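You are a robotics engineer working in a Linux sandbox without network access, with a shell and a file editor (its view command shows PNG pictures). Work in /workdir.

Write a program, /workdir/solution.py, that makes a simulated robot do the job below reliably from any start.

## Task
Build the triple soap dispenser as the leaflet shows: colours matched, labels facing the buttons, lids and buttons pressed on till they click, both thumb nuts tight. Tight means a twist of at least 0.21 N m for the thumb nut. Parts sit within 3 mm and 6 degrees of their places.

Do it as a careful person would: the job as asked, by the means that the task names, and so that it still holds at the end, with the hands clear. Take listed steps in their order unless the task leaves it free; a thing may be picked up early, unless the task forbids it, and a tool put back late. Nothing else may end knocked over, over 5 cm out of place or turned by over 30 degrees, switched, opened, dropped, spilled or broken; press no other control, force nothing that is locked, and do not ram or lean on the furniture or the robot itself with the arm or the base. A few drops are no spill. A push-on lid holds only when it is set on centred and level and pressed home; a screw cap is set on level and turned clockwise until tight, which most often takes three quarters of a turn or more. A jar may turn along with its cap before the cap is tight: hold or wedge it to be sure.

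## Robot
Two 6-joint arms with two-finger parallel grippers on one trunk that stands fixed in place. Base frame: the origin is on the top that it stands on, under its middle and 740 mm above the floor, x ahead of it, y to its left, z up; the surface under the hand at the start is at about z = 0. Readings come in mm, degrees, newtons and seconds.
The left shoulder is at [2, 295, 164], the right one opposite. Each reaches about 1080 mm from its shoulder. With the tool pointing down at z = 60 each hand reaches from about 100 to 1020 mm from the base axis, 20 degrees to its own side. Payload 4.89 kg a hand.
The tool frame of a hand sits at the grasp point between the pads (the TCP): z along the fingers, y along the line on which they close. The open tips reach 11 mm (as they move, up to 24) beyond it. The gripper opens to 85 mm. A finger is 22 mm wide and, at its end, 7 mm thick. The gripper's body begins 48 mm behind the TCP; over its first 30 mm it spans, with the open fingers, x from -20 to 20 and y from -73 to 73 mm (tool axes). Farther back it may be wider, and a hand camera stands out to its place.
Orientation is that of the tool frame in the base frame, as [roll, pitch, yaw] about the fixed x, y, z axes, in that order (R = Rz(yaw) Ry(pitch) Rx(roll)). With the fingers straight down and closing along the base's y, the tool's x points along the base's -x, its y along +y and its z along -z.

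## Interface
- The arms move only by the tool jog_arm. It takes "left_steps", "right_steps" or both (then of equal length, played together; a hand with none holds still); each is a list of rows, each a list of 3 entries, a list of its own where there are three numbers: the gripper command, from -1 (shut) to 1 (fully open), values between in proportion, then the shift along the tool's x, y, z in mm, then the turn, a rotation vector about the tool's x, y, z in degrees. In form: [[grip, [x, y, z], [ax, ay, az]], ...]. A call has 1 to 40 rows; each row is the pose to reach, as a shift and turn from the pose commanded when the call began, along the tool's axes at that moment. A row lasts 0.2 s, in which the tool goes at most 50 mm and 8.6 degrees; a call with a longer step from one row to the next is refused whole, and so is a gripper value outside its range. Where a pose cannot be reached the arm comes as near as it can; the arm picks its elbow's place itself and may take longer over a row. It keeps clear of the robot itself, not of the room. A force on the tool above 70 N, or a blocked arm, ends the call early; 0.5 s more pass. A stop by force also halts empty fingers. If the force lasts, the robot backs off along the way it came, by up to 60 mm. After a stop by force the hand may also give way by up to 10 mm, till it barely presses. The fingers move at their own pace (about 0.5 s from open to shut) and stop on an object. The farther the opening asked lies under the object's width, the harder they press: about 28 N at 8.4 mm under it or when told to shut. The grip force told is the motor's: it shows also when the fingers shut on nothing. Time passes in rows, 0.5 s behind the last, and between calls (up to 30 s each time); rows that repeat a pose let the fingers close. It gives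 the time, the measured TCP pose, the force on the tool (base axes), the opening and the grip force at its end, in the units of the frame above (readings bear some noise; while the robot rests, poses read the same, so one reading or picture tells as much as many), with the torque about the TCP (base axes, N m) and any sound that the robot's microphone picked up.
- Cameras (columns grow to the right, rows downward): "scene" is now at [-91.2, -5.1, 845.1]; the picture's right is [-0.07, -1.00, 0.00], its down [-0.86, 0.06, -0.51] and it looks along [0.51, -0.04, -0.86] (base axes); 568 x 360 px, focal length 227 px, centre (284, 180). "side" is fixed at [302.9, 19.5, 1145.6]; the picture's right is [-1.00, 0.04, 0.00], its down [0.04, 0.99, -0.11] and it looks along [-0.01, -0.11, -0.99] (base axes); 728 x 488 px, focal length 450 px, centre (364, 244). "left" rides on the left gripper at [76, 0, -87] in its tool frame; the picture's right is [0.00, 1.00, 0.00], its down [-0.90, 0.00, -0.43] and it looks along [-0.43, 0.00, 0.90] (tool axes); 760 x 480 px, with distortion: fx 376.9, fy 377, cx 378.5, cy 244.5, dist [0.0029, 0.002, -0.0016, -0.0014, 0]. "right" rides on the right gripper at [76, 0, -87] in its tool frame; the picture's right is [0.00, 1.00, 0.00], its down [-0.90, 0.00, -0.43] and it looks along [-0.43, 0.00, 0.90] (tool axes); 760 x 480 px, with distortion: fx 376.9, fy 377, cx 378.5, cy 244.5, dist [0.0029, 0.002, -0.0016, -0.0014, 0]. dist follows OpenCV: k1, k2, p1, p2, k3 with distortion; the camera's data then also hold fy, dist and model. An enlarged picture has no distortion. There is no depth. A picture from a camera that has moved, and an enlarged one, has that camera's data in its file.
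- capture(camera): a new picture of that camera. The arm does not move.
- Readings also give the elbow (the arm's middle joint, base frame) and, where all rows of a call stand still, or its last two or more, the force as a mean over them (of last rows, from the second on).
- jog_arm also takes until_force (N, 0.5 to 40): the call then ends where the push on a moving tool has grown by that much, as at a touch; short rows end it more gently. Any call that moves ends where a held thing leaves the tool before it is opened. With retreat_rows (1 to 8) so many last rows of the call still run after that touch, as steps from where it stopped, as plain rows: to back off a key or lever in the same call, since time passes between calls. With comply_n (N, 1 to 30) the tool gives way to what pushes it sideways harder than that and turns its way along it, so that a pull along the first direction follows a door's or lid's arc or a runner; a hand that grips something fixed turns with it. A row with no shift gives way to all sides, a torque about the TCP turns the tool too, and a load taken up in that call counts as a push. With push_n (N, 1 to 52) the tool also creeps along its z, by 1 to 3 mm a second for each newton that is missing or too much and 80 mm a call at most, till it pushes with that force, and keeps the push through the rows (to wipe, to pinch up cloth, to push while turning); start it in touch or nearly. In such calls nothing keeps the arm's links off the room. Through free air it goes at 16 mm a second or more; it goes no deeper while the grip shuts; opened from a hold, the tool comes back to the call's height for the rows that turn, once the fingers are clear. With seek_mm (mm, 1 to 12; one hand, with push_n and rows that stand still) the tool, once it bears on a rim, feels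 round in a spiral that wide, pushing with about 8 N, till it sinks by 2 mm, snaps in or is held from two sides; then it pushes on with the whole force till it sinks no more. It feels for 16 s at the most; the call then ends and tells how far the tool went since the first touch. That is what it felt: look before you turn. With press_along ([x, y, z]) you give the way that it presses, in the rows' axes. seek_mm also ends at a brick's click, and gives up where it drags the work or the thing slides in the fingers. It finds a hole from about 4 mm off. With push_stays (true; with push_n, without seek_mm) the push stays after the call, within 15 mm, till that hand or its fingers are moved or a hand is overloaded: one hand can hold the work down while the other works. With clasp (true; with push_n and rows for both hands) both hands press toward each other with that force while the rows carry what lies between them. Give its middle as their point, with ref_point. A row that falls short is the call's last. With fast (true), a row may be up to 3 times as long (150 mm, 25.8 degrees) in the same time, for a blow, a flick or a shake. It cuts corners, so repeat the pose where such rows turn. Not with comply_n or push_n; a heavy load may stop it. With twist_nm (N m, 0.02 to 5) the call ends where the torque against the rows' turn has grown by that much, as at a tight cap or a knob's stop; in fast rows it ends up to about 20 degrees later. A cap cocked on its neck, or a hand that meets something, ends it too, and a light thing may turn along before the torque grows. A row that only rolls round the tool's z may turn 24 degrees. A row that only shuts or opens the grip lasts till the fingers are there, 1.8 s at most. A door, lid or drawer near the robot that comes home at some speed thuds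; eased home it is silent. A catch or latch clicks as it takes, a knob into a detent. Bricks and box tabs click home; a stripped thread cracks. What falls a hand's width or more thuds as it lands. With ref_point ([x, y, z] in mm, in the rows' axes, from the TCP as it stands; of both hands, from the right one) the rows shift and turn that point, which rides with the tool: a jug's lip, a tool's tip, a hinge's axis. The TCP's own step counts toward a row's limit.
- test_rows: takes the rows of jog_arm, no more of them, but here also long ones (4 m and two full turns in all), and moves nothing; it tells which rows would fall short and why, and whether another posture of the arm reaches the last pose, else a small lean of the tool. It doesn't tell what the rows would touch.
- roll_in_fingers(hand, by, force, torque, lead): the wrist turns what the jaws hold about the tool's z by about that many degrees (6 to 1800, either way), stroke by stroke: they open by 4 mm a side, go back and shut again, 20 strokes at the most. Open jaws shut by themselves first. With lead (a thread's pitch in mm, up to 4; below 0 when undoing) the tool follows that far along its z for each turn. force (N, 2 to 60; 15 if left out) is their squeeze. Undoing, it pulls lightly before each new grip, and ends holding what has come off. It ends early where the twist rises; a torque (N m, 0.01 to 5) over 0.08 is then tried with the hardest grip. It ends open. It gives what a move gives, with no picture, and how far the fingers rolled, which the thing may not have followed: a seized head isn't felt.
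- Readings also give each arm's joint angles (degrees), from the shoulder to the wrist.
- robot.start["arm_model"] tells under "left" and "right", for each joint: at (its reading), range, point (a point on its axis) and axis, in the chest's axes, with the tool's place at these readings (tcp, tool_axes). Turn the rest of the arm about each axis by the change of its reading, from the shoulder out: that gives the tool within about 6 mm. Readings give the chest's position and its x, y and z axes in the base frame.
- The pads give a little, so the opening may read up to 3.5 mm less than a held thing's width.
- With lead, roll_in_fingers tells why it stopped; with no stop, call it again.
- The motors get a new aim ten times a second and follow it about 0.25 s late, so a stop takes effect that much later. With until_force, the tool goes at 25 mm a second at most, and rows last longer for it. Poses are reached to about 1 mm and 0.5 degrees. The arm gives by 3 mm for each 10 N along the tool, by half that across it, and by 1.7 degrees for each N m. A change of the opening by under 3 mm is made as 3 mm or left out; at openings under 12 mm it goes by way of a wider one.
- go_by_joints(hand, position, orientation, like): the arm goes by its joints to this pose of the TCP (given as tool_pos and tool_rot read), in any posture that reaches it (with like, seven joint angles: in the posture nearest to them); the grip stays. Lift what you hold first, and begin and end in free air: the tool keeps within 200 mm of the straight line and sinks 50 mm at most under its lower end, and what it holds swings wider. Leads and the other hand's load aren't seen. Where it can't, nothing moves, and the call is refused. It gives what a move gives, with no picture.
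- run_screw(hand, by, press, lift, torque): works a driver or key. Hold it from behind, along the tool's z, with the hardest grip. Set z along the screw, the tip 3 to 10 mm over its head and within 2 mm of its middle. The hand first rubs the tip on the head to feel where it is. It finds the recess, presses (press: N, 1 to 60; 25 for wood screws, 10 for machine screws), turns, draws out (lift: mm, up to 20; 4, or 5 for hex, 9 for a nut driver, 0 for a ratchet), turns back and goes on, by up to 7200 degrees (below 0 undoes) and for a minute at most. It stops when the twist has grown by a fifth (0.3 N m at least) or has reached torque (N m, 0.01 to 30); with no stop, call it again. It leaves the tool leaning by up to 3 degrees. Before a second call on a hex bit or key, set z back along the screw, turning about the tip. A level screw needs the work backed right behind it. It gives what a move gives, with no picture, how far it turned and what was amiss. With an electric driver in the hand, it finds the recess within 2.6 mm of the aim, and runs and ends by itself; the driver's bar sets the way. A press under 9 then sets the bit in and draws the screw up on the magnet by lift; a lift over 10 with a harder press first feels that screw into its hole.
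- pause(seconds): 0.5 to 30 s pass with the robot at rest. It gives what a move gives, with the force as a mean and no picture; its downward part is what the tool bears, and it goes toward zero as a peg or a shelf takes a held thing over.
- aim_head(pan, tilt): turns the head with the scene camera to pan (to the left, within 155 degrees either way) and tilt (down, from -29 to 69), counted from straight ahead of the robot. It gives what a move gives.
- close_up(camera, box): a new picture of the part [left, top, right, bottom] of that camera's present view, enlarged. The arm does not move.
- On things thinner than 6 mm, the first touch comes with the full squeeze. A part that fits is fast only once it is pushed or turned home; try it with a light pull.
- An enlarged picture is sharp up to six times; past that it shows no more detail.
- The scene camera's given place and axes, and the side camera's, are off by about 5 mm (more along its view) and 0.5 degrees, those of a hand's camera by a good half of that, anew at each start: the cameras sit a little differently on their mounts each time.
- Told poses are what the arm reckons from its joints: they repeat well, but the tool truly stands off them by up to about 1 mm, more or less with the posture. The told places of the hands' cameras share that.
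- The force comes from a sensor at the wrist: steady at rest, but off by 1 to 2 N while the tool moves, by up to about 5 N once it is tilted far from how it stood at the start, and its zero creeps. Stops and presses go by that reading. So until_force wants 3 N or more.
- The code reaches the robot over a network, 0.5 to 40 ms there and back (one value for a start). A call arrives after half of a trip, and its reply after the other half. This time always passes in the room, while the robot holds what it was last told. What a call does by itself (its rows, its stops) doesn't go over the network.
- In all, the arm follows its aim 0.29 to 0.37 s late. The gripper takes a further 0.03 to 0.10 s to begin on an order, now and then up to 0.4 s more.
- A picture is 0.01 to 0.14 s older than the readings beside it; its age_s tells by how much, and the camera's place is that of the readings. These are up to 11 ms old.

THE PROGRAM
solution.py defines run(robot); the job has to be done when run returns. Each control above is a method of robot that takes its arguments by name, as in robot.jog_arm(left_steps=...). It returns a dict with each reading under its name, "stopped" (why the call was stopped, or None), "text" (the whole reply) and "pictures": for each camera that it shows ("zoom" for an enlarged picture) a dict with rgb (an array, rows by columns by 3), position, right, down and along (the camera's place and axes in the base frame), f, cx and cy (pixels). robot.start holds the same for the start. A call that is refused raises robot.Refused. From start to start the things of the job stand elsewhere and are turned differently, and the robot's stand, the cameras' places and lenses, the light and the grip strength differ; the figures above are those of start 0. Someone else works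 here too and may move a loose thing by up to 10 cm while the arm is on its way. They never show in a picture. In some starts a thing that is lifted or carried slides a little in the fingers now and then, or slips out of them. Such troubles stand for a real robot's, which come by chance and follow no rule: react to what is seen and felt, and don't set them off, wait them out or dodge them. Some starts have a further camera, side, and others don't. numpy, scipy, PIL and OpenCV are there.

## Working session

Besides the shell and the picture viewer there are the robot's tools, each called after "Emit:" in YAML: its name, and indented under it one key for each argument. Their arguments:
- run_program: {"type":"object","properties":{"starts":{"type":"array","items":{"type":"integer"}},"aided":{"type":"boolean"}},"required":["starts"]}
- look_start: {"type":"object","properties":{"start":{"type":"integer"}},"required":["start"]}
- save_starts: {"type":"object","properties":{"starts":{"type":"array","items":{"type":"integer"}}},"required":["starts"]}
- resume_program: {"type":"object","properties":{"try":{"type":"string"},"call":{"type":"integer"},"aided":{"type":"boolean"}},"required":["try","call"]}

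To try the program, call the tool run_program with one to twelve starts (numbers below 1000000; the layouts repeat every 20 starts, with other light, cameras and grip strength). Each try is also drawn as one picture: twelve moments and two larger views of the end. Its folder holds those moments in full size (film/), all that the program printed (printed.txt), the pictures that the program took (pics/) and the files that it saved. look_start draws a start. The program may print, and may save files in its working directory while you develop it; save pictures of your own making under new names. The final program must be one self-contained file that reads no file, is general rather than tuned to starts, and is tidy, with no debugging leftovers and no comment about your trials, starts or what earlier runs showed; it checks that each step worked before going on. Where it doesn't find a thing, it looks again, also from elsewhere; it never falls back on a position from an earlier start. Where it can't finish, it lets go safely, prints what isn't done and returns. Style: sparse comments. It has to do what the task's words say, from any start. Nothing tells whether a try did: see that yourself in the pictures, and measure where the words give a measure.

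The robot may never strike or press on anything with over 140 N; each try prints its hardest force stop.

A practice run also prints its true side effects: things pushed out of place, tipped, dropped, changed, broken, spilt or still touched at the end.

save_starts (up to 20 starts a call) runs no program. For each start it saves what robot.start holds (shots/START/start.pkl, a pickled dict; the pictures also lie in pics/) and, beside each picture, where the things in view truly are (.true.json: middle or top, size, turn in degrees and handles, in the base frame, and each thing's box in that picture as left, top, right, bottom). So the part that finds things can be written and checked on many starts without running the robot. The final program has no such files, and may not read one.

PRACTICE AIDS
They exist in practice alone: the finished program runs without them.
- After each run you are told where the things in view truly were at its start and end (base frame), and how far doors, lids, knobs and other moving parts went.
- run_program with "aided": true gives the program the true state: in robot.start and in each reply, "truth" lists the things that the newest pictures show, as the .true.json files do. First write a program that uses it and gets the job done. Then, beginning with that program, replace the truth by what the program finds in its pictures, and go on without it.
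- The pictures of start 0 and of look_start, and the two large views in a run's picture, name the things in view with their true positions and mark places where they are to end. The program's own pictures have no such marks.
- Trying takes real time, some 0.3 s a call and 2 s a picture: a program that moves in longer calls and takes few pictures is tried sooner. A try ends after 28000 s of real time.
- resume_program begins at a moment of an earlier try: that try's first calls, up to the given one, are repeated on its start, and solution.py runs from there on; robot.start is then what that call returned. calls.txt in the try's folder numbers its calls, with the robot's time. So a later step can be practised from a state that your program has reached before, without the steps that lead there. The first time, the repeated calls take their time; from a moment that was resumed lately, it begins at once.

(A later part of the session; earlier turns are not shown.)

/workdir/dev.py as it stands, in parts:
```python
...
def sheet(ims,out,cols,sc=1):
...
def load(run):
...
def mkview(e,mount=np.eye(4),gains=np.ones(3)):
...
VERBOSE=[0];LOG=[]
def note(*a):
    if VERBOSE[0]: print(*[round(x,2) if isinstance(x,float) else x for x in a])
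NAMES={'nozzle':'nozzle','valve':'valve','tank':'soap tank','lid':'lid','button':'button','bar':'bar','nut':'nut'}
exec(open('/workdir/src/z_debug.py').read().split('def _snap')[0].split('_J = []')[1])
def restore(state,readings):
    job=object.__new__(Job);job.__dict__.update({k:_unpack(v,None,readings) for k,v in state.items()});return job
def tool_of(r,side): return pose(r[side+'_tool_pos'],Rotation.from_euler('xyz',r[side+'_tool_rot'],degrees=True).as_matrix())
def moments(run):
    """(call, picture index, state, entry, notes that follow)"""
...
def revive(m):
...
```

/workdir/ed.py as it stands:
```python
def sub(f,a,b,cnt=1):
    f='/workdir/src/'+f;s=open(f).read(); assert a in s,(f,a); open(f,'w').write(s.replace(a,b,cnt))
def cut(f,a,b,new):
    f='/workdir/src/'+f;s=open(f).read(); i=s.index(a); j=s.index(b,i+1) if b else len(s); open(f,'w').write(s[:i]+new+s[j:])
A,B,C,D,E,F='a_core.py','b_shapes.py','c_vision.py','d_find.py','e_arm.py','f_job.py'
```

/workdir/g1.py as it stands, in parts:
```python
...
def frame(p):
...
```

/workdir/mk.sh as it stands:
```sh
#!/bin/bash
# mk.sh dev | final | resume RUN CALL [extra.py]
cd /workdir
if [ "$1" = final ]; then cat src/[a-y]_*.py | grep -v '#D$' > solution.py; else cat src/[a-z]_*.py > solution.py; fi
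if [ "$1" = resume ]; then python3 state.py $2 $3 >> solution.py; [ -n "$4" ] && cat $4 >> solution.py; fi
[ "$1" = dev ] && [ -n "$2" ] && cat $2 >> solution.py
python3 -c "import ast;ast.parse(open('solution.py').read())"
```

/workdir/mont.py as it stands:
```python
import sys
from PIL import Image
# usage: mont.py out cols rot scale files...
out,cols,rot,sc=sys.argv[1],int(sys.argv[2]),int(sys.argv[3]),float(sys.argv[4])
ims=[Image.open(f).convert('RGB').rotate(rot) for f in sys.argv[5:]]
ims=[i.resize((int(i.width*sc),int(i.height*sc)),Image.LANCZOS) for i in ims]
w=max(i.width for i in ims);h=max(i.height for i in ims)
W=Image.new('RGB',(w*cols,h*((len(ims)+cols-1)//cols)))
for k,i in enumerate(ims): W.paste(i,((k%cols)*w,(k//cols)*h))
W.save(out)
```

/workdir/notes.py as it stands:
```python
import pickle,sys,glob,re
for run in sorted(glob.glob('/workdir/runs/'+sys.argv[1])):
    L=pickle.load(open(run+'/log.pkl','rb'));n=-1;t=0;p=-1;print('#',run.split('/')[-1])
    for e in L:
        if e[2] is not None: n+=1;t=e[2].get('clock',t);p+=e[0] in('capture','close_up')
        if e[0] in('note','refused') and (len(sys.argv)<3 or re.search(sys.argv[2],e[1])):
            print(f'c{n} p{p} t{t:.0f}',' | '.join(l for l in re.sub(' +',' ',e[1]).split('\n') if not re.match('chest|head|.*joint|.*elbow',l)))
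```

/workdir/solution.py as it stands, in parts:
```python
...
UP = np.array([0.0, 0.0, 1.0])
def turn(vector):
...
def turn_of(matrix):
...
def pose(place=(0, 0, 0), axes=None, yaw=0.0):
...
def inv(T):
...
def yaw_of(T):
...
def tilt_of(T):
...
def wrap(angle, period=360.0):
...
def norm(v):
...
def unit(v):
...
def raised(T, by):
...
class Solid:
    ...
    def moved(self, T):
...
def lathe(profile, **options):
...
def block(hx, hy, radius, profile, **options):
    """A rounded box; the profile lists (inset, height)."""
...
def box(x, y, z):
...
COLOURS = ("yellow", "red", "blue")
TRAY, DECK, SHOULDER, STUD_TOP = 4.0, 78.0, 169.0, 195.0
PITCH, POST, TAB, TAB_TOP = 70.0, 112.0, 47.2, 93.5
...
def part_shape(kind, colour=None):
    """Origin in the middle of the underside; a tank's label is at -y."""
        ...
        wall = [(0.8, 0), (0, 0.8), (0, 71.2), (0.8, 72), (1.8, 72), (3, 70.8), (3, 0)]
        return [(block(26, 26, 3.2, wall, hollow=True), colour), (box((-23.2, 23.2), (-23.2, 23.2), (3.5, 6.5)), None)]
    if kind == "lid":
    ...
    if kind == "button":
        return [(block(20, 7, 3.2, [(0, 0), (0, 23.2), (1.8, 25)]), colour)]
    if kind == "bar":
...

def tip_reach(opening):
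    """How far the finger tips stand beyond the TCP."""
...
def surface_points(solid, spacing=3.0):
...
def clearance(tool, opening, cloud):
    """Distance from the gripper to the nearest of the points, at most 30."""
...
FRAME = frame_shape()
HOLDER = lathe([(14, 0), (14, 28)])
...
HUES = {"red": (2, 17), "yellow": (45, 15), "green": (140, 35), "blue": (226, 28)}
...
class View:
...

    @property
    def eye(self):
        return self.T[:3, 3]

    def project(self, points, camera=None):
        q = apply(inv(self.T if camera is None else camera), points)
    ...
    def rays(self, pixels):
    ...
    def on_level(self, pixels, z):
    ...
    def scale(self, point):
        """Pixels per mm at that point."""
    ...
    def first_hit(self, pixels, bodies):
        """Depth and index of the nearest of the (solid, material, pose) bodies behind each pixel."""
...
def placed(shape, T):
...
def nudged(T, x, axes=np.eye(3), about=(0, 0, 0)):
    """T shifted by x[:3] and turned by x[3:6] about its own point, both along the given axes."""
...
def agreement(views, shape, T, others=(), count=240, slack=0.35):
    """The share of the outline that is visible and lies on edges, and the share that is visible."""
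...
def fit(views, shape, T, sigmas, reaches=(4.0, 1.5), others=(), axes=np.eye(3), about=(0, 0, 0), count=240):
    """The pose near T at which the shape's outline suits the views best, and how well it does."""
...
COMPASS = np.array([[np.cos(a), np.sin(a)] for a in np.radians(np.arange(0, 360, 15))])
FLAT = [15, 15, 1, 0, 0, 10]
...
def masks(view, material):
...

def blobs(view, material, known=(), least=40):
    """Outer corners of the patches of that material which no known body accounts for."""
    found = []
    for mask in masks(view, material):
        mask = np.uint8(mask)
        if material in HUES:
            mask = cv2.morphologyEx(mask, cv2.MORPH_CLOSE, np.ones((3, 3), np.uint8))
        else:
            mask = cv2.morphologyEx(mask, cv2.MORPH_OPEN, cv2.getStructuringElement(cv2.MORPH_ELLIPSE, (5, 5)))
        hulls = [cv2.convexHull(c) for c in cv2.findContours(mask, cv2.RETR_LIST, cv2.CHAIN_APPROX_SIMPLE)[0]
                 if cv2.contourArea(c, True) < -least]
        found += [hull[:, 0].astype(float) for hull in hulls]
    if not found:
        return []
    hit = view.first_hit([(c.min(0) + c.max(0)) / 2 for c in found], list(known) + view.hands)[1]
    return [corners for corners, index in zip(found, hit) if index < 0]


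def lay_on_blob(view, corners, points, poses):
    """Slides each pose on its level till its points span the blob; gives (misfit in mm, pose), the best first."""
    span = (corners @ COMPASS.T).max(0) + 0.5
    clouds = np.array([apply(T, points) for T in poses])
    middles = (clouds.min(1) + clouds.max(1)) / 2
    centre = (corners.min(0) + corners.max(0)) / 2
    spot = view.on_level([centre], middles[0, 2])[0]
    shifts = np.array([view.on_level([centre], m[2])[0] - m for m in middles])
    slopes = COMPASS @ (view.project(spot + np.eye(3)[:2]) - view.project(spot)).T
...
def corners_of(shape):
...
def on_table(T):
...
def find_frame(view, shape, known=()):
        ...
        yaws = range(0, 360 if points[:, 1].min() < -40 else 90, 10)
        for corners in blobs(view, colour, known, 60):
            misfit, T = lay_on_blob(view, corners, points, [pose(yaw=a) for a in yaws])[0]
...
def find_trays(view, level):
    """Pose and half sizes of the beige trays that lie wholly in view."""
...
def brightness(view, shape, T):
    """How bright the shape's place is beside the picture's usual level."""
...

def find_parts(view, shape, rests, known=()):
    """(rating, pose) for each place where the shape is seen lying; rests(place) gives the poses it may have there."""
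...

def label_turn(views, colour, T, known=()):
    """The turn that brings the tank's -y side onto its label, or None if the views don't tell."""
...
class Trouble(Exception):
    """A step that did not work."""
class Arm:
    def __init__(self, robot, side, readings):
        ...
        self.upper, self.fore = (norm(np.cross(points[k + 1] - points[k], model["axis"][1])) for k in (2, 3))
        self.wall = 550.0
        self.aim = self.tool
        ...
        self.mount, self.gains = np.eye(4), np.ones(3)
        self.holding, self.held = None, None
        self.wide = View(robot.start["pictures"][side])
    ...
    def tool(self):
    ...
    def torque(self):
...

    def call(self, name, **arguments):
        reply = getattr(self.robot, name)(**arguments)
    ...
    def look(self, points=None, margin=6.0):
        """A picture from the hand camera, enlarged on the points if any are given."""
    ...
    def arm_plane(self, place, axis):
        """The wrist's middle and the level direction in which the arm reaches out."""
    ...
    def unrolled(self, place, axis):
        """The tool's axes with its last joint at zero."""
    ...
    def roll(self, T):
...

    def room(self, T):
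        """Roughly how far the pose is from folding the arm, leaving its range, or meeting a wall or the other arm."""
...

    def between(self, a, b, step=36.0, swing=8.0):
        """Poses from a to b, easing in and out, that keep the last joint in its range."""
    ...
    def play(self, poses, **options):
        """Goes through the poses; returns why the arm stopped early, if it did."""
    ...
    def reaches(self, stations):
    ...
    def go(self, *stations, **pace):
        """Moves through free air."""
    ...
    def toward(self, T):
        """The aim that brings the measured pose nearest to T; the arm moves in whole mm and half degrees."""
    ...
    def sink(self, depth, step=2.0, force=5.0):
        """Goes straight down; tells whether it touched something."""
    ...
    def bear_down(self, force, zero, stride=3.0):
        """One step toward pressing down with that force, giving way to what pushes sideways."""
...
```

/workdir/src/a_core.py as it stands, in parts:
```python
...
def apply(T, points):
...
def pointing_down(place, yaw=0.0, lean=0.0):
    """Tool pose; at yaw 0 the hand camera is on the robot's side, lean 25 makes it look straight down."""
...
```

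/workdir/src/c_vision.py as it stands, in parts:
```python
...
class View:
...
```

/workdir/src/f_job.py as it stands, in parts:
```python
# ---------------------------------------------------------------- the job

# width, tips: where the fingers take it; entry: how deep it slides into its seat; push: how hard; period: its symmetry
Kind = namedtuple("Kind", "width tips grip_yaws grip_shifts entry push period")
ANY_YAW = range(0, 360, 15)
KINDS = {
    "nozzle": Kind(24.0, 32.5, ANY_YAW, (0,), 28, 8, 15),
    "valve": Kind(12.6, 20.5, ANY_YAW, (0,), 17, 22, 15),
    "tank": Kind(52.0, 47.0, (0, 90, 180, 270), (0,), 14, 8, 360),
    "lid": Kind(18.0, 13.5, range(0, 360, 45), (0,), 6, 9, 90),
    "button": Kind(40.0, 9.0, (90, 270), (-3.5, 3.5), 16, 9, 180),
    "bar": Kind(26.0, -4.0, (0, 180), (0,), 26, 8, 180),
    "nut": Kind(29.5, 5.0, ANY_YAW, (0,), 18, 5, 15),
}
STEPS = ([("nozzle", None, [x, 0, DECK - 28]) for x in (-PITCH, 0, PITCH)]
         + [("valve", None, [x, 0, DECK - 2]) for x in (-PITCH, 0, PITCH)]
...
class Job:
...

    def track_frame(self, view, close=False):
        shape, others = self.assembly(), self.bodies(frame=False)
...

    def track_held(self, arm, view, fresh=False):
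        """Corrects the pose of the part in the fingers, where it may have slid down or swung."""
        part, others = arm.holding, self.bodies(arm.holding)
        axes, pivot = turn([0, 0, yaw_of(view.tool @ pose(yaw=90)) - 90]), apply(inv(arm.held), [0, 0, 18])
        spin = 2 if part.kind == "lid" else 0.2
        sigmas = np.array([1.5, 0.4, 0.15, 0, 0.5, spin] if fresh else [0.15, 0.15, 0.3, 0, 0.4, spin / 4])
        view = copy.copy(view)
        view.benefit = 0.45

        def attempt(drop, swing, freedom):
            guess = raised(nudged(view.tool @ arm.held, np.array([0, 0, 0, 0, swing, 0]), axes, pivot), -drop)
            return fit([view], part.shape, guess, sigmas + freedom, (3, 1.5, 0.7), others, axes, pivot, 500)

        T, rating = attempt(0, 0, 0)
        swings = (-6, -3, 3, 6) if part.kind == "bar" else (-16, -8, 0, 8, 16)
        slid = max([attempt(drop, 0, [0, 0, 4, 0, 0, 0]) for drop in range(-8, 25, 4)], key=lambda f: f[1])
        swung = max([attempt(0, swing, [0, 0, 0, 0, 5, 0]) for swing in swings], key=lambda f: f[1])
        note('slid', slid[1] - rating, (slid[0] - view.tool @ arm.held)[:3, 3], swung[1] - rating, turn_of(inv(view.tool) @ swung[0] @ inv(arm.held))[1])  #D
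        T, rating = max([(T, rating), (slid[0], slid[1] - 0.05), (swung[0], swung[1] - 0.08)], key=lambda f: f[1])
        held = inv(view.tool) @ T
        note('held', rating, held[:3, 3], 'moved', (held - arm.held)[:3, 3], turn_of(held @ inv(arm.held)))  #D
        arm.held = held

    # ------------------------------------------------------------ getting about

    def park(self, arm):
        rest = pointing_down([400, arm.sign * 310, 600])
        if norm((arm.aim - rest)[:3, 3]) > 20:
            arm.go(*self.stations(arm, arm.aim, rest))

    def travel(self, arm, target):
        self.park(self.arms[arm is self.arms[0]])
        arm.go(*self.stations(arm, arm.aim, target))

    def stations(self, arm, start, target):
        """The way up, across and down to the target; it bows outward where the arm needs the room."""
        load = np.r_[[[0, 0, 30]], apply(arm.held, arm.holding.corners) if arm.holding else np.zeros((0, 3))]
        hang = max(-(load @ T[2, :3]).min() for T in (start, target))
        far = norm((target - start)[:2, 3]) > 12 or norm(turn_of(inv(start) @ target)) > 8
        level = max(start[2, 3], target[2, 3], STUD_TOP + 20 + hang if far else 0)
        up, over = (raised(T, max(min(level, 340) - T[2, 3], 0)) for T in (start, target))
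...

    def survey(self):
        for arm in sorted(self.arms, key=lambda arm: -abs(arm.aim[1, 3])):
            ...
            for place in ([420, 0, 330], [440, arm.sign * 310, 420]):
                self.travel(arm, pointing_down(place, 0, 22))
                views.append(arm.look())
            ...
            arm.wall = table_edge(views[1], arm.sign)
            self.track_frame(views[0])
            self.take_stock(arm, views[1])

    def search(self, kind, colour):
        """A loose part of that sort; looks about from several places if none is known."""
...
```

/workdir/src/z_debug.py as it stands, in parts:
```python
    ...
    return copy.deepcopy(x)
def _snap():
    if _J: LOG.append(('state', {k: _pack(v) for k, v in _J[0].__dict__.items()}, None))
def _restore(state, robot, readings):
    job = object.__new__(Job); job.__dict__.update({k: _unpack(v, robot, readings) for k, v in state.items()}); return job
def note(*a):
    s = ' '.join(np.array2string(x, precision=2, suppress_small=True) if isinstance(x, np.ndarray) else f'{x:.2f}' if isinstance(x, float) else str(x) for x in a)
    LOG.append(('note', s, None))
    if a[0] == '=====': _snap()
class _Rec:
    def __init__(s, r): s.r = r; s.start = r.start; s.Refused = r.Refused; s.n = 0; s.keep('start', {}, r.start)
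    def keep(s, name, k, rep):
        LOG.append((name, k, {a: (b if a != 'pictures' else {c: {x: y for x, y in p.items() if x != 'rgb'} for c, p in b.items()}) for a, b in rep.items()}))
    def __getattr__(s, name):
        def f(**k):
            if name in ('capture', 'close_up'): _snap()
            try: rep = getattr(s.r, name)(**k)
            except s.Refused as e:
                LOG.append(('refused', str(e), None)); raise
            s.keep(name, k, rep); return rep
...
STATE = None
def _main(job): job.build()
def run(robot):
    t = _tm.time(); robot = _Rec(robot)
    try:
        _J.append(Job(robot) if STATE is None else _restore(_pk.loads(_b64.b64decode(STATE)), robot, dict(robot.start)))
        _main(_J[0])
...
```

```bash
cd /workdir && sleep 120; cat /tmp/bash_jobs.1000/63078c6164ee/stdout | tail -n +12; python3 notes.py 016_start108 | awk '{c=substr($1,2)+0; if (c>=688 && c<=743) print}' | cut -c1-120; python3 - <<'E'
import pickle,glob
L=pickle.load(open('/workdir/runs/016_start108/log.pkl','rb'));n=-1
for e in L:
    if e[2] is None: continue
    n+=1
    if 708<n<717 and e[0]=='test_rows': print(n,e[2]['text'][:330])
for r in sorted(glob.glob('/workdir/runs/01[56]*')):
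    L=pickle.load(open(r+'/log.pkl','rb'));S={}
    for e in L:
        if e[2] is not None:
            for t in e[2].get('truth',[]):
                if 'leaf' in t['name'] or 'tray' in t['name'] or 'frame' in t['name']: S.setdefault(t['name'],t)
    print(r[-3:],[(k[-7:],t['centre'],t['size'] if 'frame' not in k else '',t['yaw']) for k,t in S.items()])
E
```

```text
015_start100  p29 val  | 0.85  0.2  0.1  0.1 | 0.87  0.3 -0.9  0.0*
 p48 tany | 0.75 -0.2 -0.0  0.2 | 0.70 -0.4 12.1 -0.4*
015_start105 
015_start115  p104 bar  | 0.82  0.1  2.1  0.1*
 p110 nut  | 0.79  1.3 -1.2 -0.0*
016_start102  p55 tanr | 0.72  0.1  0.8  0.5* | 0.75  0.1 -0.0  0.2
 p62 tanb | 0.71  0.2  0.0  0.1 | 0.58  0.1  3.9  0.1*
 p68 lidy | 0.89  0.1 -0.0  0.1 | 0.37 -0.0 -0.9  0.0*
 p95 butr | 0.81  0.4  0.0 -0.2 | 0.76 -0.0  3.5  0.0*
 p101 butb | 0.81  0.3  0.0 -0.2 | 0.74 -0.0  2.7 -0.0*
016_start103  p9 noz  | 0.83  0.3 -0.0  0.2 | 0.80  0.1 -2.0  0.1*
 p27 val  | 0.76 -0.3  0.0 -0.1 | 0.85 -0.1  2.1 -0.1*
016_start104  p28 val  | 0.77  0.6  0.0  0.0 | 0.62  0.1  0.8  0.1*
 p34 val  | 0.65 -1.1  2.5  0.0* | 0.81 -0.0 -0.0 -0.0
016_start106  p46 tany | 0.78  0.4 -0.1  0.3 | 0.67 -0.0  4.2 -0.0*
 p82 lidb | 0.85 -0.5 -0.0  0.4 | 0.32 -0.1 -0.1 -0.1* S3:1.1,-3.0*
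 p106 bar  | 0.82  0.2  2.1  0.4*
 p112 nut  | 0.81  1.0 -1.4 -0.0*
c688 p121 t980 twist 0.11 
c689 p121 t981 twist 0.26 
c690 p121 t982 twist 0.33 
c691 p121 t983 twist 0.39 
c692 p121 t984 tight True
c692 p121 t984 ===== nut None [112.0, 0, 177.0]
c693 p121 t984 plan right 15 1.00 -25.16 32.28
c700 p123 t994 seen nut None 0.77 [ 253.05 -355.69 4.53] -0.67 moved [ 0.8 -2.54 0.31]
c703 p123 t998 grip 29.30 [ 0.2 -0.83 -0.31]
c706 p124 t1001 slid 0.00 [-1.09 -0.36 1.26]
c706 p124 t1001 held 0.85 [-0.91 -0.08 29.72] moved [ 0.82 -0.08 -0.24] [0. 0.37 0.03]
c716 p124 t1020 TROUBLE it lies where no hand can take it
c716 p124 t1020 ===== nut None [112.0, 0, 177.0]
c721 p124 t1020 plan right 0 0.42 -6.42 61.00
c728 p126 t1030 seen nut None 0.75 [ 340.52 -315.06 4.41] -14.80 moved [0.03 0.45 0.41]
c731 p126 t1034 grip 29.30 [ 0.88 0.16 -0.16]
c734 p127 t1037 slid -0.00 [-0.19 -0.07 -0.15]
c734 p127 t1037 held 0.91 [ 1.12 -0.07 28.67] moved [ 0.24 -0.07 0.09] [-0. 3.2 -0.03]
c743 p127 t1052 TROUBLE it lies where no hand can take it
c743 p127 t1052 ===== nut None [112.0, 0, 177.0]
713 left hand would fall short: row 3, 4, 5 (row 3: the arm would meet the other arm; short by 85.0 mm and 3.0 degrees; another posture of the arm reaches the last pose)
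714 left hand would fall short: row 3, 4, 5 (row 3: the arm would meet the other arm; short by 85.0 mm and 2.0 degrees; another posture of the arm reaches the last pose)
715 left hand would fall short: row 3, 4, 5 (row 3: the arm would meet the other arm; short by 86.0 mm and 6.0 degrees; another posture of the arm reaches the last pose)
716 left hand would fall short: row 3, 4, 5 (row 3: the arm would meet the other arm; short by 85.0 mm and 0.0 degrees; another posture of the arm reaches the last pose)
100 [('r frame', [364.0, -59.0, 97.0], '', 92.0)]
105 [('r frame', [323.0, -40.0, 97.0], '', -17.0)]
115 [('r frame', [336.0, -45.0, 97.0], '', 83.0)]
101 [('r frame', [345.0, -36.0, 97.0], '', -14.0)]
102 [('r frame', [334.0, 3.0, 97.0], '', 103.0)]
103 [('r frame', [370.0, 19.0, 97.0], '', 33.0)]
104 [('r frame', [416.0, -34.0, 97.0], '', -95.0)]
106 [('r frame', [356.0, -60.0, 97.0], '', 85.0)]
107 [('r frame', [324.0, -25.0, 97.0], '', 172.0)]
108 [('r frame', [350.0, -31.0, 97.0], '', -159.0)]
109 [('r frame', [368.0, -38.0, 97.0], '', 34.0)]
110 [('r frame', [297.0, -18.0, 97.0], '', -169.0)]
```

```bash
cd /workdir && python3 - <<'E'
from dev import *
M=moments('016_start108');job,arm,v=revive(M[125]);print([a.wall for a in job.arms])
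for z in (204,240,280): print(arm.room(pointing_down(apply(job.frame,[112,0,z]),40)))
ims=[]
for r in ('016_start104','016_start110','016_start108'):
    M=moments(r);job,arm,v=revive(M[6]);v=mkview(M[0][3]);x,y=np.mgrid[150:800:2,-450:450:2]
    px=v.project(np.stack([x,y,0*x],-1));im=np.ascontiguousarray(np.uint8(v.sample(px)*v.inside(px)[...,None]))
    for xx in range(500,760,50): cv2.line(im,(0,(xx-150)//2),(500,(xx-150)//2),(255,0,0) if xx%100 else (0,255,0),1)
    ims.append(im[::-1,::-1])
sheet(ims,'/tmp/b.png',3)
E
python3 show.py .6 016_start102:70 016_start106:84 016_start104:34+ >/dev/null; python3 mont.py /tmp/a.png 1 0 1 /tmp/a.png /tmp/b.png; ls runs/016_start110/film
```

```text
[np.int64(620), np.int64(576)]
21.104113107099295
13.230540314841903
7.908598742018
00_0s.png
01_43s.png
02_97s.png
03_140s.png
04_202s.png
05_283s.png
06_433s.png
07_595s.png
08_736s.png
09_861s.png
10_1060s.png
11_1207s.png
```

View /tmp/a.png

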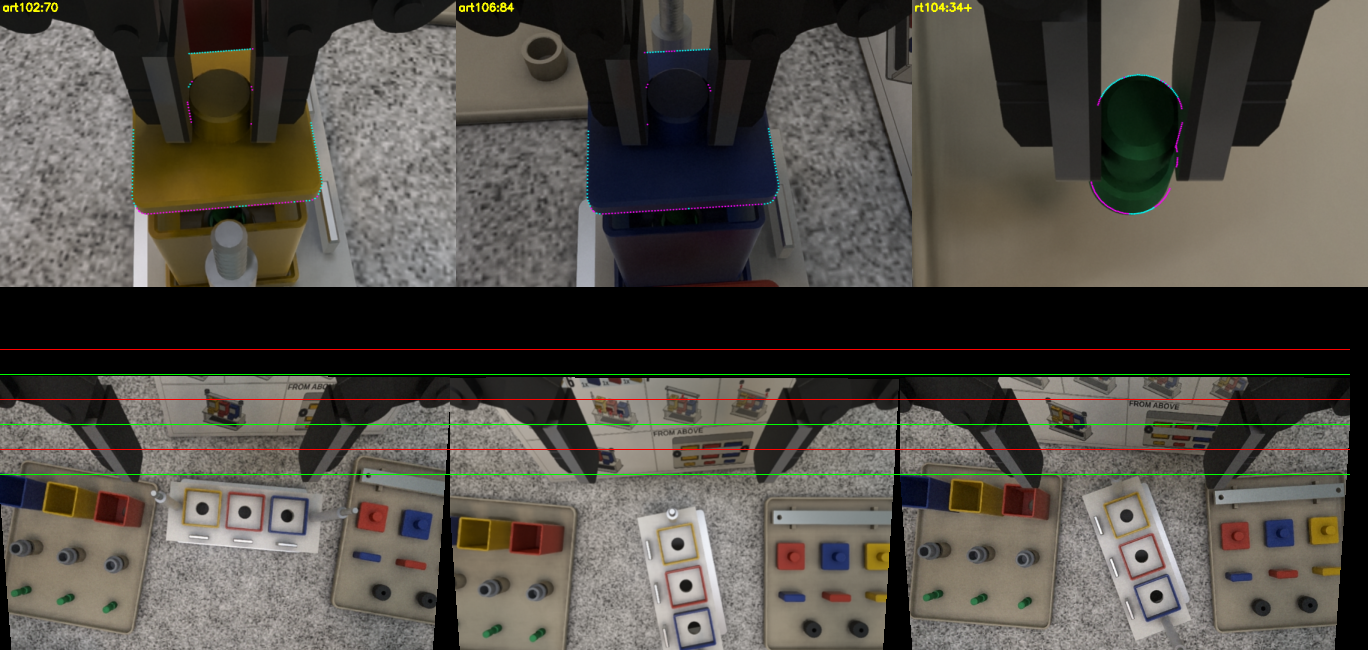

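View /workdir/runs/016_start110/film.png

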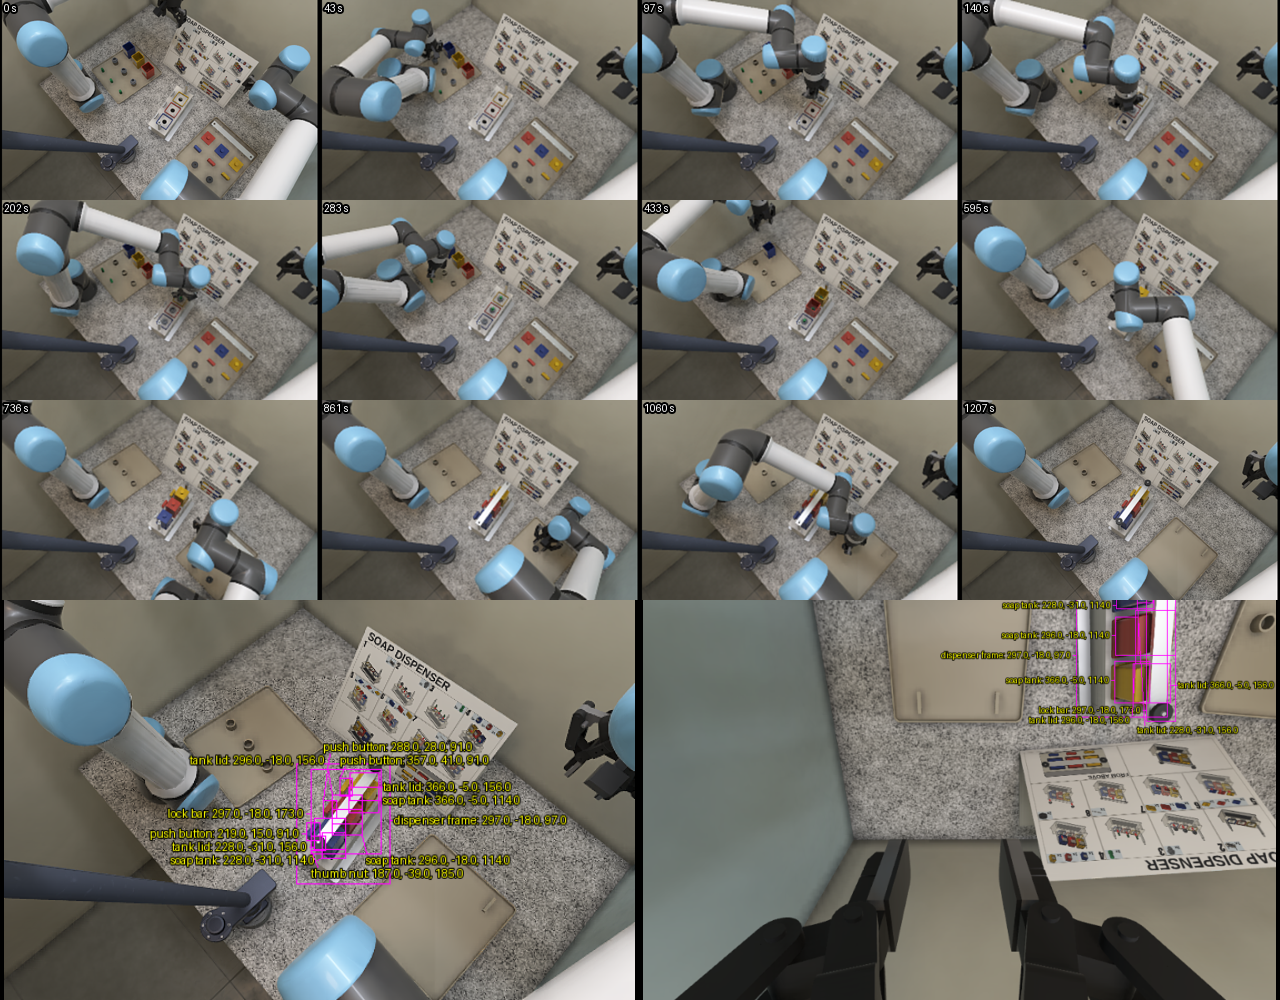

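```bash
cd /workdir && cp -r src /tmp/src_016 && python3 - <<'E'
from ed import *
# shapes: marks on the undersides tell the ends apart
sub(B,'''        return [(block(26, 26, 3.2, wall, hollow=True), colour), (box((-23.2, 23.2), (-23.2, 23.2), (3.5, 6.5)), None)]''',
'''        return [(block(26, 26, 3.2, wall, hollow=True), colour), (box((-23.2, 23.2), (-23.2, 23.2), (3.5, 6.5)), None),
                (lathe([(13, 3.45), (13, 3.5)]), "metal")]''')
sub(B,'''        return [(block(20, 7, 3.2, [(0, 0), (0, 23.2), (1.8, 25)]), colour)]''',
'''        return [(block(20, 7, 3.2, [(0, 0), (0, 23.2), (1.8, 25)]), colour),
                (box((-17, 17), (-3.5, 3.5), (-0.05, 0)), "metal")]''')
# finding
cut(D,'def blobs(','def lay_on_blob(','''def blobs(view, material, known=(), least=40):
    """Outer corners of the patches of that material which no known body accounts for, and the point behind each."""
    found = []
    for mask in masks(view, material):
        mask = np.uint8(mask)
        if material in HUES:
            mask = cv2.morphologyEx(mask, cv2.MORPH_CLOSE, np.ones((3, 3), np.uint8))
        else:
            mask = cv2.morphologyEx(mask, cv2.MORPH_OPEN, cv2.getStructuringElement(cv2.MORPH_ELLIPSE, (5, 5)))
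        hulls = [cv2.convexHull(c) for c in cv2.findContours(mask, cv2.RETR_LIST, cv2.CHAIN_APPROX_SIMPLE)[0]
                 if cv2.contourArea(c, True) < -least]
        found += [hull[:, 0].astype(float) for hull in hulls]
    if not found:
        return
    middles = [(corners.min(0) + corners.max(0)) / 2 for corners in found]
    depths, hits = view.first_hit(middles, list(known) + view.hands)
    for corners, middle, depth, hit in zip(found, middles, depths, hits):
        if hit < 0:
            yield corners, view.on_level([middle], 15)[0]
        elif hit < len(known) and known[hit][1] not in (material, None):
            point = view.eye + depth * view.rays([middle])[0]
            if point[2] > DECK - 2:
                yield corners, point


''')
sub(D,'for corners in blobs(view, colour, known, 60):','for corners, _ in blobs(view, colour, known, 60):')
cut(D,'def find_parts(','def label_turn(','''def guesses(view, shape, rests, known):
    """(misfit from 0 to 1, pose) for the ways the shape may lie on a blob; rests(place) lists the ways it can lie."""
    points = corners_of(shape)
    allowed = np.clip(0.1 * np.ptp(points, axis=0).max(), 3, 8)
    for corners, place in blobs(view, shape[0][1], known):
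        size = np.ptp(corners @ COMPASS.T, axis=0).max() / view.scale(place)
        if 0.3 < size / norm(np.ptp(points, axis=0)) < 1.6:
            for poses in rests(place):
                misfit, guess = lay_on_blob(view, corners, points, poses)[0]
                if misfit < allowed and on_table(guess):
                    yield misfit / allowed, guess


def find_parts(view, shape, rests, known):
    """(rating, pose) for each place where the shape is seen lying."""
    found, material = [], shape[0][1]
    for misfit, guess in sorted(guesses(view, shape, rests, known), key=lambda g: g[0])[:40]:
        T, rating = fit([view], shape, guess, FLAT, (3 + 4 * misfit, 2), known)
        light = brightness(view, shape, T)
        if rating > 0.35 and not (material == "grey" and light < 0.55) and not (material == "black" and light > 0.7):
            found.append((rating - 0.15 * misfit, T))
    return found


''')
# arm
cut(E,'    def room(','    def between(','''    def joints(self, T):
        """The elbow and the three corners of the wrist, how far the arm is stretched, and its level direction."""
        wrist, out = self.arm_plane(T[:3, 3], T[:3, 2])
        corner = wrist + 100 * self.unrolled(T[:3, 3], T[:3, 2])[:, 0]
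        r, z = (corner - self.base) @ out, (corner - self.base)[2]
        stretch = np.hypot(r, z)
        bend = (self.upper ** 2 + stretch ** 2 - self.fore ** 2) / (2 * self.upper * stretch)
        rise = np.arctan2(z, r) + np.arccos(np.clip(bend, -1, 1))
        elbow = self.base + self.upper * (np.cos(rise) * out + np.sin(rise) * UP)
        return np.array([elbow, self.base + r * out + z * UP, corner, wrist]), stretch, out

    def room(self, T):
        """Roughly how far the pose is from folding the arm, leaving its range, or meeting what stands around."""
        joints, stretch, out = self.joints(T)
        hand = apply(T, [[100, 0, -100], [-58, 0, -105], [0, 73, -60], [0, -73, -60], [0, 0, 20]])
        x, y, z = np.r_[joints, hand].T
        girth = np.r_[np.full(4, 60), np.full(5, 5)]
        ahead = np.where((abs(y) < 320) & (z < 370), np.maximum(self.leaflet + 0.3 * z, T[0, 3] + 95), 700)
        return min(stretch - 140, 800 - stretch, norm((hand - self.base) @ np.array([out, UP]).T).min() - 85,
                   norm((joints[3] - self.base)[:2]) - self.offset - 15, 4 * (173 - abs(self.roll(T))),
                   (self.wall - 10 - girth - self.sign * y).min(), (ahead - girth - x).min(),
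                   (z - girth)[:-1].min() - 10, norm((T[:3, 3] - self.base * [1, -1, 1])[:2]) - 270)

''')
sub(E,'self.wall = 550.0','self.wall, self.leaflet = 550.0, 450.0')
sub(E,'self.holding, self.held = None, None','self.holding, self.held, self.span = None, None, 0.0')
sub(E,'''    def call(self''','''    @property
    def slipped(self):
        return self.opening < 0.6 * self.span

    def call(self''')
E
python3 - <<'E'
s=open('/workdir/src/f_job.py').read()
def part(a,b): return s[s.index(a):s.index(b)]
track=part('    def track_frame(','    def track_held(')
survey=part('    def survey(','    def search(')
open('/workdir/src/f_job.py','w').write('''
# ---------------------------------------------------------------- parts

# width, tips: where the fingers take it; waist: where they take it to turn it over; entry: how deep it slides into
# its seat; push: how hard; period: its symmetry; falls: the turns that lay it down in its other ways of resting
Kind = namedtuple("Kind", "width tips waist grip_yaws grip_shifts entry push period falls")
ANY_YAW = range(0, 360, 15)
KINDS = {
    "nozzle": Kind(24.0, 32.5, 29.5, ANY_YAW, (0,), 28, 8, 15, ((0, 73), (0, 180))),
    "valve": Kind(12.6, 20.5, 21.0, ANY_YAW, (0,), 17, 22, 15, ((0, 93), (0, 180))),
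    "tank": Kind(52.0, 47.0, 36.0, (0, 90, 180, 270), (0,), 14, 8, 360, ((0, 90), (0, 180))),
    "lid": Kind(18.0, 13.5, 9.0, range(0, 360, 45), (0,), 6, 9, 90, ((0, 90), (0, 145), (0, 180))),
    "button": Kind(40.0, 9.0, 14.0, (90, 270), (-3.5, 3.5), 16, 9, 180, ((90, 0), (0, 90), (0, 180))),
    "bar": Kind(26.0, -4.0, 4.0, (0, 180), (0,), 26, 8, 180, ((90, 0),)),
    "nut": Kind(29.5, 5.0, 10.5, ANY_YAW, (0,), 18, 5, 15, ((0, 90), (0, 180))),
}
STEPS = ([("nozzle", None, [x, 0, DECK - 28]) for x in (-PITCH, 0, PITCH)]
         + [("valve", None, [x, 0, DECK - 2]) for x in (-PITCH, 0, PITCH)]
         + [(kind, colour, [(k - 1) * PITCH, y, z])
            for kind, y, z in (("tank", 0, DECK), ("lid", 0, DECK + 66), ("button", -TAB, DECK))
            for k, colour in enumerate(COLOURS)]
         + [("bar", None, [0, 0, SHOULDER])]
         + [("nut", None, [x, 0, SHOULDER + 8]) for x in (-POST, POST)])
THREAD, TIGHT = 12.0, 0.33
LEANS = (0, 15, -15, 25, -25, 35, -35)
BLOCKED = 1000.0

# grasp: the tool's pose in the part's frame; ends: the poses, all as good, to which the part is to go
Move = namedtuple("Move", "grasp width ends")


def pad_drop(lean):
    """How far the corner of a leaning finger hangs below the middle of its tip."""
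    return 6.1 * abs(np.sin(np.radians(lean))) + 4.75 * (1 - np.cos(np.radians(lean)))


class Part:
    def __init__(self, kind, colour, T=np.eye(4)):
        self.kind, self.colour, self.T = kind, colour, T
        self.shape, self.spec = part_shape(kind, colour), KINDS[kind]
        self.cloud = np.concatenate([surface_points(solid) for solid, _ in self.shape])
        self.corners = corners_of(self.shape)
        self.height = self.corners[:, 2].max()
        self.sure = False  # whether it is known which way up it lies
        self.labelled = kind != "tank"

    def middle(self, T=None):
        return apply(self.T if T is None else T, [0, 0, self.height / 2])

    def laid(self, axes, place):
        """The pose in which it rests on that place with these axes."""
        return pose(place - [*self.middle(pose(axes=axes))[:2], (self.corners @ axes[2]).min()], axes)

    def spun(self, T, yaw):
        return nudged(T, np.array([0, 0, 0, 0, 0, yaw]), about=[0, 0, self.height / 2])

    def upright_moves(self, end, lean, floor):
        """Moves that carry the standing part to the end pose or its like."""
        tips = max(self.spec.tips, floor + 1.5 - self.T[2, 3]) + pad_drop(lean)
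        ends = [end @ pose(yaw=a) for a in range(0, 360, self.spec.period)]
        return [Move(pointing_down([0, 0, tips], yaw, lean) @ pose([shift, 0, -tip_reach(self.spec.width)]),
                     self.spec.width, ends) for yaw in self.spec.grip_yaws for shift in self.spec.grip_shifts]

    def turning_moves(self, spot, lean, swing):
        """Moves that take the part by its waist and set it on the spot, swung toward upright by at most swing."""
        moves = []
        for yaw in ANY_YAW if self.spec.period == 15 else range(0, 360, 90):
            side = turn([0, 0, yaw])
            up = self.T[2, :3] @ side
            pitch = np.degrees(np.arctan2(-up[0], up[2]))
            if abs(pitch) > 170:
                pitch = np.copysign(180, lean) + wrap(pitch, 180)
            left = pitch - np.clip(pitch, -swing, swing)
            width = np.ptp(self.corners @ side[:, 1])
            if abs(up[1]) > 0.35 or width > 60 or abs(lean - pitch + left) > 62:
                continue
            end = self.laid(turn([0, left, 0]) @ side.T, spot)
            depth = min([-6 if self.kind == "tank" else 6] + [
                (self.spec.waist * T[2, 2] - (self.corners @ T[2, :3]).min() - 1.5 - pad_drop(a)) / np.cos(np.radians(a))
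                for T, a in ((self.T, lean), (end, lean - pitch + left))])
            grasp = pointing_down([0, 0, self.spec.waist], yaw, lean - pitch) @ pose([0, 0, depth - tip_reach(width)])
            moves.append((abs(up[1]), Move(grasp, width, [self.spun(end, a) for a in ANY_YAW])))
        return [move for slope, move in moves if slope < min(m[0] for m in moves) + 0.07]


# ---------------------------------------------------------------- what is where

class Scene:
    def __init__(self, arms):
        self.arms = arms
        self.frame = None
        self.trays, self.holders = [], []
        self.loose = []
        self.fitted = []  # their poses are relative to the frame

    def assembly(self, without=None):
        return FRAME + [(solid.moved(part.T), material) for part in self.fitted if part is not without
                        for solid, material in part.shape]

    def bodies(self, without=None, frame=True):
        found = placed(self.assembly(without), self.frame) if frame and self.frame is not None else []
        for part in self.loose:
            found += placed(part.shape, part.T) if part is not without else []
        for arm in self.arms:
            found += placed(arm.holding.shape, arm.tool @ arm.held) if arm.holding not in (None, without) else []
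        return found + [(HOLDER, None, pose(place)) for place in self.holders]

    def obstacles(self, without=None):
        clouds = [apply(part.T, part.cloud) for part in self.loose if part is not without]
        clouds += [surface_points(HOLDER) + place for place in self.holders]
        for T, half in self.trays:
            edge = np.linspace([-1, 1], [1, 1], 100)
            rim = np.r_[edge, -edge, edge[:, ::-1], -edge[:, ::-1]] * (half - 2)
            clouds.append(apply(T, np.c_[rim, np.full(400, TRAY_RIM)]))
        if self.frame is not None:
            clouds += [apply(self.frame, surface_points(solid)) for solid, _ in FRAME]
            clouds += [apply(self.frame @ part.T, part.cloud) for part in self.fitted if part is not without]
        return clouds

    def tray_depth(self, points):
        """How far the points lie inside a tray's edge."""
        depths = [(half - abs(apply(inv(T), points)[..., :2])).min(-1) for T, half in self.trays]
        return np.max(depths + [np.full(np.shape(points)[:-1], -200.0)], 0)

    def floor(self, place):
        return TRAY if len(self.trays) < 2 or self.tray_depth(place) > 0 else 0.0

    def rests(self, part, fallen, place):
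        """For each way in which the part may rest at that place, its poses at all headings."""
        level = place[2] if place[2] > DECK - 2 else self.floor(place)
        ways = [((0, 0), level)] + [(fall, level) for fall in part.spec.falls] * fallen
        if part.kind == "bar":
            ways = [((0, 0), level + BAR_REST)] + ways * fallen
        yaws = range(0, 180, 2 if part.kind == "bar" else 10)
        return [[part.laid(turn([0, 0, yaw]) @ turn([*fall, 0]), z * UP)
                 for yaw in (range(0, 360, 10) if fall[1] % 180 else yaws if part.spec.period > 15 else [0])]
                for fall, z in ways]

    def missing(self, kind, colour):
        have = self.loose + self.fitted + [arm.holding for arm in self.arms if arm.holding]
        return (sum(step[:2] == (kind, colour) for step in STEPS)
                - sum((part.kind, part.colour) == (kind, colour) for part in have))

    def measure(self, part, view, reach=4.0):
        """Corrects a loose part's pose; gives how well the view bears it out."""
        sigmas = [reach, reach, 0.4, 0, 0, 4 * (part.spec.period > 15 or tilt_of(part.T) > 20)]
        T, rating = fit([view], part.shape, part.T, sigmas, (reach, 2, 0.8), self.bodies(part), count=500)
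        note('seen', part.kind, part.colour, rating, T[:3, 3], yaw_of(T), 'moved', (T - part.T)[:3, 3])  #D
        part.T = T
        return rating

    def take_stock(self, arm, view, fallen=True):
        """Forgets the parts that have left their places, and notes the missing ones that the view shows."""
        for part in list(self.loose):
            rating, seen = agreement([view], part.shape, part.T, self.bodies(part), slack=2.0)
            if rating < 0.25 and seen > 0.4 and view.scale(part.T[:3, 3]) > 0.7:
                note('gone', part.kind, part.colour, rating, seen)  #D
                self.loose.remove(part)
        for level in (-0.045, -0.07, -0.055):
            for T, half in find_trays(view, level):
                self.trays = [(T, half)] + [tray for tray in self.trays if norm((T - tray[0])[:3, 3]) > 200]
        known, found = self.bodies(), []
        for sort in dict.fromkeys(step[:2] for step in STEPS if self.missing(*step[:2])):
            rests = functools.partial(self.rests, Part(*sort), fallen)
            found += [(rating, Part(*sort, T)) for rating, T in find_parts(view, part_shape(*sort), rests, known)]
        tried = []
        for rating, part in sorted(found, key=lambda f: -f[0]):
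            taken = self.loose + [other for other in tried if other.kind == part.kind]
            free = all(norm((part.middle() - other.middle())[:2]) > 18 for other in taken)
            if free and self.missing(part.kind, part.colour) and rating > (0.3 if part.colour else 0.42):
                note('found', part.kind, part.colour, rating, part.middle(), tilt_of(part.T))  #D
                tried.append(part)
                if rating > 0.7 or self.measure(part, arm.look(apply(part.T, part.corners), 12)) > 0.5:
                    part.sure = not fallen
                    self.loose.append(part)

    def settle(self, part, views):
        """Works out from views from several sides how a part lies; gives how well they bear it out."""
        known, starts = self.bodies(part), [part.T]
        for view in views:
            for _, guess in guesses(view, part.shape, functools.partial(self.rests, part, True), known):
                for T in (guess, part.spun(guess, 180)):
                    new = all(cKDTree(apply(other, part.corners)).query(apply(T, part.corners))[0].max() > 5
                              or T[:3, 2] @ other[:3, 2] < 0.9 for other in starts)
                    if new and norm((part.middle(T) - part.middle())[:2]) < 45:
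                        starts.append(T)
        about = [0, 0, part.height / 2]
        fits = [fit(views, part.shape, T, [5, 5, 0.3, 0, 0, 8], (5, 2, 0.8), known, about=about) for T in starts[:24]]
        fits.sort(key=lambda f: -f[1])
        for T, _ in fits[:4]:
            T, rating = fit(views, part.shape, T, [5, 5, 5, 10, 10, 10], (7, 4, 2, 0.8), known, about=about)
            fits.append((T, rating - 0.05))
        note('lies', *[f"{r:.2f} t{tilt_of(T):.0f} h{np.degrees(np.arctan2(T[1, 2], T[0, 2])):.0f} z{part.middle(T)[2]:.0f};" for T, r in sorted(fits, key=lambda f: -f[1])[:6]])  #D
        part.T, rating = max(fits, key=lambda f: f[1] - 0.03 * (tilt_of(f[0]) > 160))
        if part.kind == "bar" and tilt_of(part.T) > 90:
            part.T = part.T @ pose([0, 0, part.height], turn([180, 0, 0]))
        if part.spec.period == 15:
            part.T = part.T @ pose(yaw=np.degrees(np.arctan2(part.T[2, 1], part.T[2, 0])))
        return rating

'''+track+'''    def track_held(self, arm, view, fresh=False):
        """Corrects the pose of the part in the fingers, where it may have slid down or swung."""
        if arm.slipped:
            raise Trouble("it slipped out of the fingers")
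        part, others = arm.holding, self.bodies(arm.holding)
        axes, pivot = turn([0, 0, yaw_of(view.tool @ pose(yaw=90)) - 90]), apply(inv(arm.held), [0, 0, 18])
        spin = 2 if part.kind == "lid" else 0.2
        sigmas = np.array([1.5, 0.4, 0.15, 0, 0.5, spin] if fresh else [0.15, 0.15, 0.3, 0, 0.4, spin / 4])
        view = copy.copy(view)
        view.benefit = 0.45

        def attempt(drop, swing, freedom, doubt):
            guess = raised(nudged(view.tool @ arm.held, np.array([0, 0, 0, 0, swing, 0]), axes, pivot), -drop)
            T, rating = fit([view], part.shape, guess, sigmas + freedom, (3, 1.5, 0.7), others, axes, pivot, 500)
            return T, rating - doubt

        swings, doubt = ((-6, -3, 0, 3, 6), 0.03) if part.kind == "bar" else ((-16, -8, 8, 16), 0.2)
        fits = ([attempt(0, 0, 0, 0)] + [attempt(drop, 0, [0, 0, 4, 0, 0, 0], 0.05) for drop in range(-8, 25, 4)]
                + [attempt(0, swing, [0, 0, 1, 0, 5, 0], doubt) for swing in swings])
        T, rating = max(fits, key=lambda f: f[1])
        held = inv(view.tool) @ T
        note('held', rating, held[:3, 3], 'moved', (held - arm.held)[:3, 3], turn_of(held @ inv(arm.held)))  #D
        arm.held = held

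    def rise(self, arm, part):
        """How far a picture shows a fitted part to stand above its seat; None if it doesn't show it there."""
        seat = self.frame @ part.T
        view = arm.look(apply(seat, part.corners), 20)
        T, rating = max((fit([view], part.shape, raised(seat, z), [1, 1, 4, 0, 0, 0.3], (4, 2, 0.8), self.bodies(part),
                             count=500) for z in (0, 6, 12)), key=lambda f: f[1])
        note('offset', rating, (T - seat)[:3, 3])  #D
        return (T - seat)[2, 3] if rating > 0.45 and norm((T - seat)[:2, 3]) < 3.5 else None


# ---------------------------------------------------------------- getting about

class Pilot:
    def __init__(self, scene):
        self.scene, self.arms = scene, scene.arms

    def park(self, arm):
        rest = pointing_down([400, arm.sign * 310, 600])
        if norm((arm.aim - rest)[:3, 3]) > 20:
            arm.go(*self.stations(arm, rest))

    def travel(self, arm, target):
        self.park(self.arms[arm is self.arms[0]])
        arm.go(*self.stations(arm, target))

    def stations(self, arm, target):
        """The way up, across and down to the target; it bows outward where the arm needs the room."""
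        start = arm.aim
        if norm((target - start)[:2, 3]) < 12 and norm(turn_of(inv(start) @ target)) < 8:
            return [target]
        load = np.r_[[[0, 0, 30]], apply(arm.held, arm.holding.corners) if arm.holding else np.zeros((0, 3))]
        level = STUD_TOP + 20 + max(-(load @ T[2, :3]).min() for T in [start] + arm.between(start, target))
        up, over = (raised(T, np.clip(T[2, 3], level, level + 90) - T[2, 3]) for T in (start, target))
        across, via = arm.between(up, over), []
        for bow in (60, 120, 180):
            way = arm.between(up, via[0]) + arm.between(via[0], over) if via else across
            if min(map(arm.room, way)) > min(arm.room(up), arm.room(over), 8) - 3:
                break
            via = [pose([bow, 0, 0]) @ across[len(across) // 2]]
        else:
            via = [pointing_down([360, arm.sign * 200, level + 40])]
        return [up] * int(abs(up - start).max() > 1) + via + [over] * int(abs(over - target).max() > 1) + [target]

    def cost(self, arm, T, opening, clouds, watch=None):
        """How awkward it is to come straight down to that pose; BLOCKED or more where it shouldn't be tried."""
        room = min(arm.room(raised(T, z)) for z in np.linspace(0, max(260 - T[2, 3], 40), 4))
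        if room < 0:
            return np.inf
        cost = abs(arm.roll(T)) / 30 + max(0, 30 - room) / 3 + BLOCKED * (room < 8)
        joints = arm.joints(T)[0]
        links = np.linspace(joints[:-1], joints[1:], 7).reshape(-1, 3)
        for cloud in clouds:
            if any(norm(cloud - point).min() < 70 for point in links[links[:, 2] < cloud[:, 2].max() + 70]):
                return np.inf
            if norm(cloud[:, :2] - T[:2, 3]).min() < 190:
                gap = min(clearance(raised(T, z), opening, cloud) for z in (0, 20, 50))
                if gap < -2:
                    return np.inf
                cost += max(0, 13 - gap) ** 2 / 5 + BLOCKED * (gap < 1.5)
                if watch is not None:
                    ray = (raised(T, 25) @ arm.camera)[:3, 3] - watch
                    along = (cloud - watch) @ unit(ray)
                    beside = norm(np.cross(cloud - watch, unit(ray)))
                    cost += 6 * ((along > 20) & (along < norm(ray)) & (beside < 6)).any()
        return cost

    def end_cost(self, arm, part, end, grasp, width, clouds):
        return self.cost(arm, end @ grasp, width + 8, clouds, apply(end, [0, 0, part.spec.entry]))

    def best_end(self, arm, ends):
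        """The one of these poses to which the arm brings its part most easily."""
        clouds, grasp = self.scene.obstacles(), inv(arm.held)
        costs = [self.end_cost(arm, arm.holding, end, grasp, arm.span, clouds) for end in ends]
        for k in np.argsort(costs):
            if costs[k] < np.inf and self.can_descend(arm, ends[k] @ grasp):
                return ends[k]
        raise Trouble("the hand has no room to put it there")

    def can_descend(self, arm, T):
        self.park(self.arms[arm is self.arms[0]])
        return arm.reaches(self.stations(arm, raised(T, 60)) + [T])

    def by_nearness(self, place):
        return self.arms[::1 if place[1] > self.scene.frame[1, 3] else -1]

    def plan(self, part, choices):
        """The arm and the best move from the first of the lists of moves that has one it can make."""
        clouds = self.scene.obstacles(part)
        for arm, moves in itertools.product(self.by_nearness(part.middle()), choices):
            options, memo = [], {}
            for move in moves:
                cost = self.cost(arm, part.T @ move.grasp, move.width + 14, clouds)
                if cost < BLOCKED and move.ends:
                    ends = {tuple(np.round(T @ move.grasp, 1).ravel() + 0.0): T for T in move.ends}
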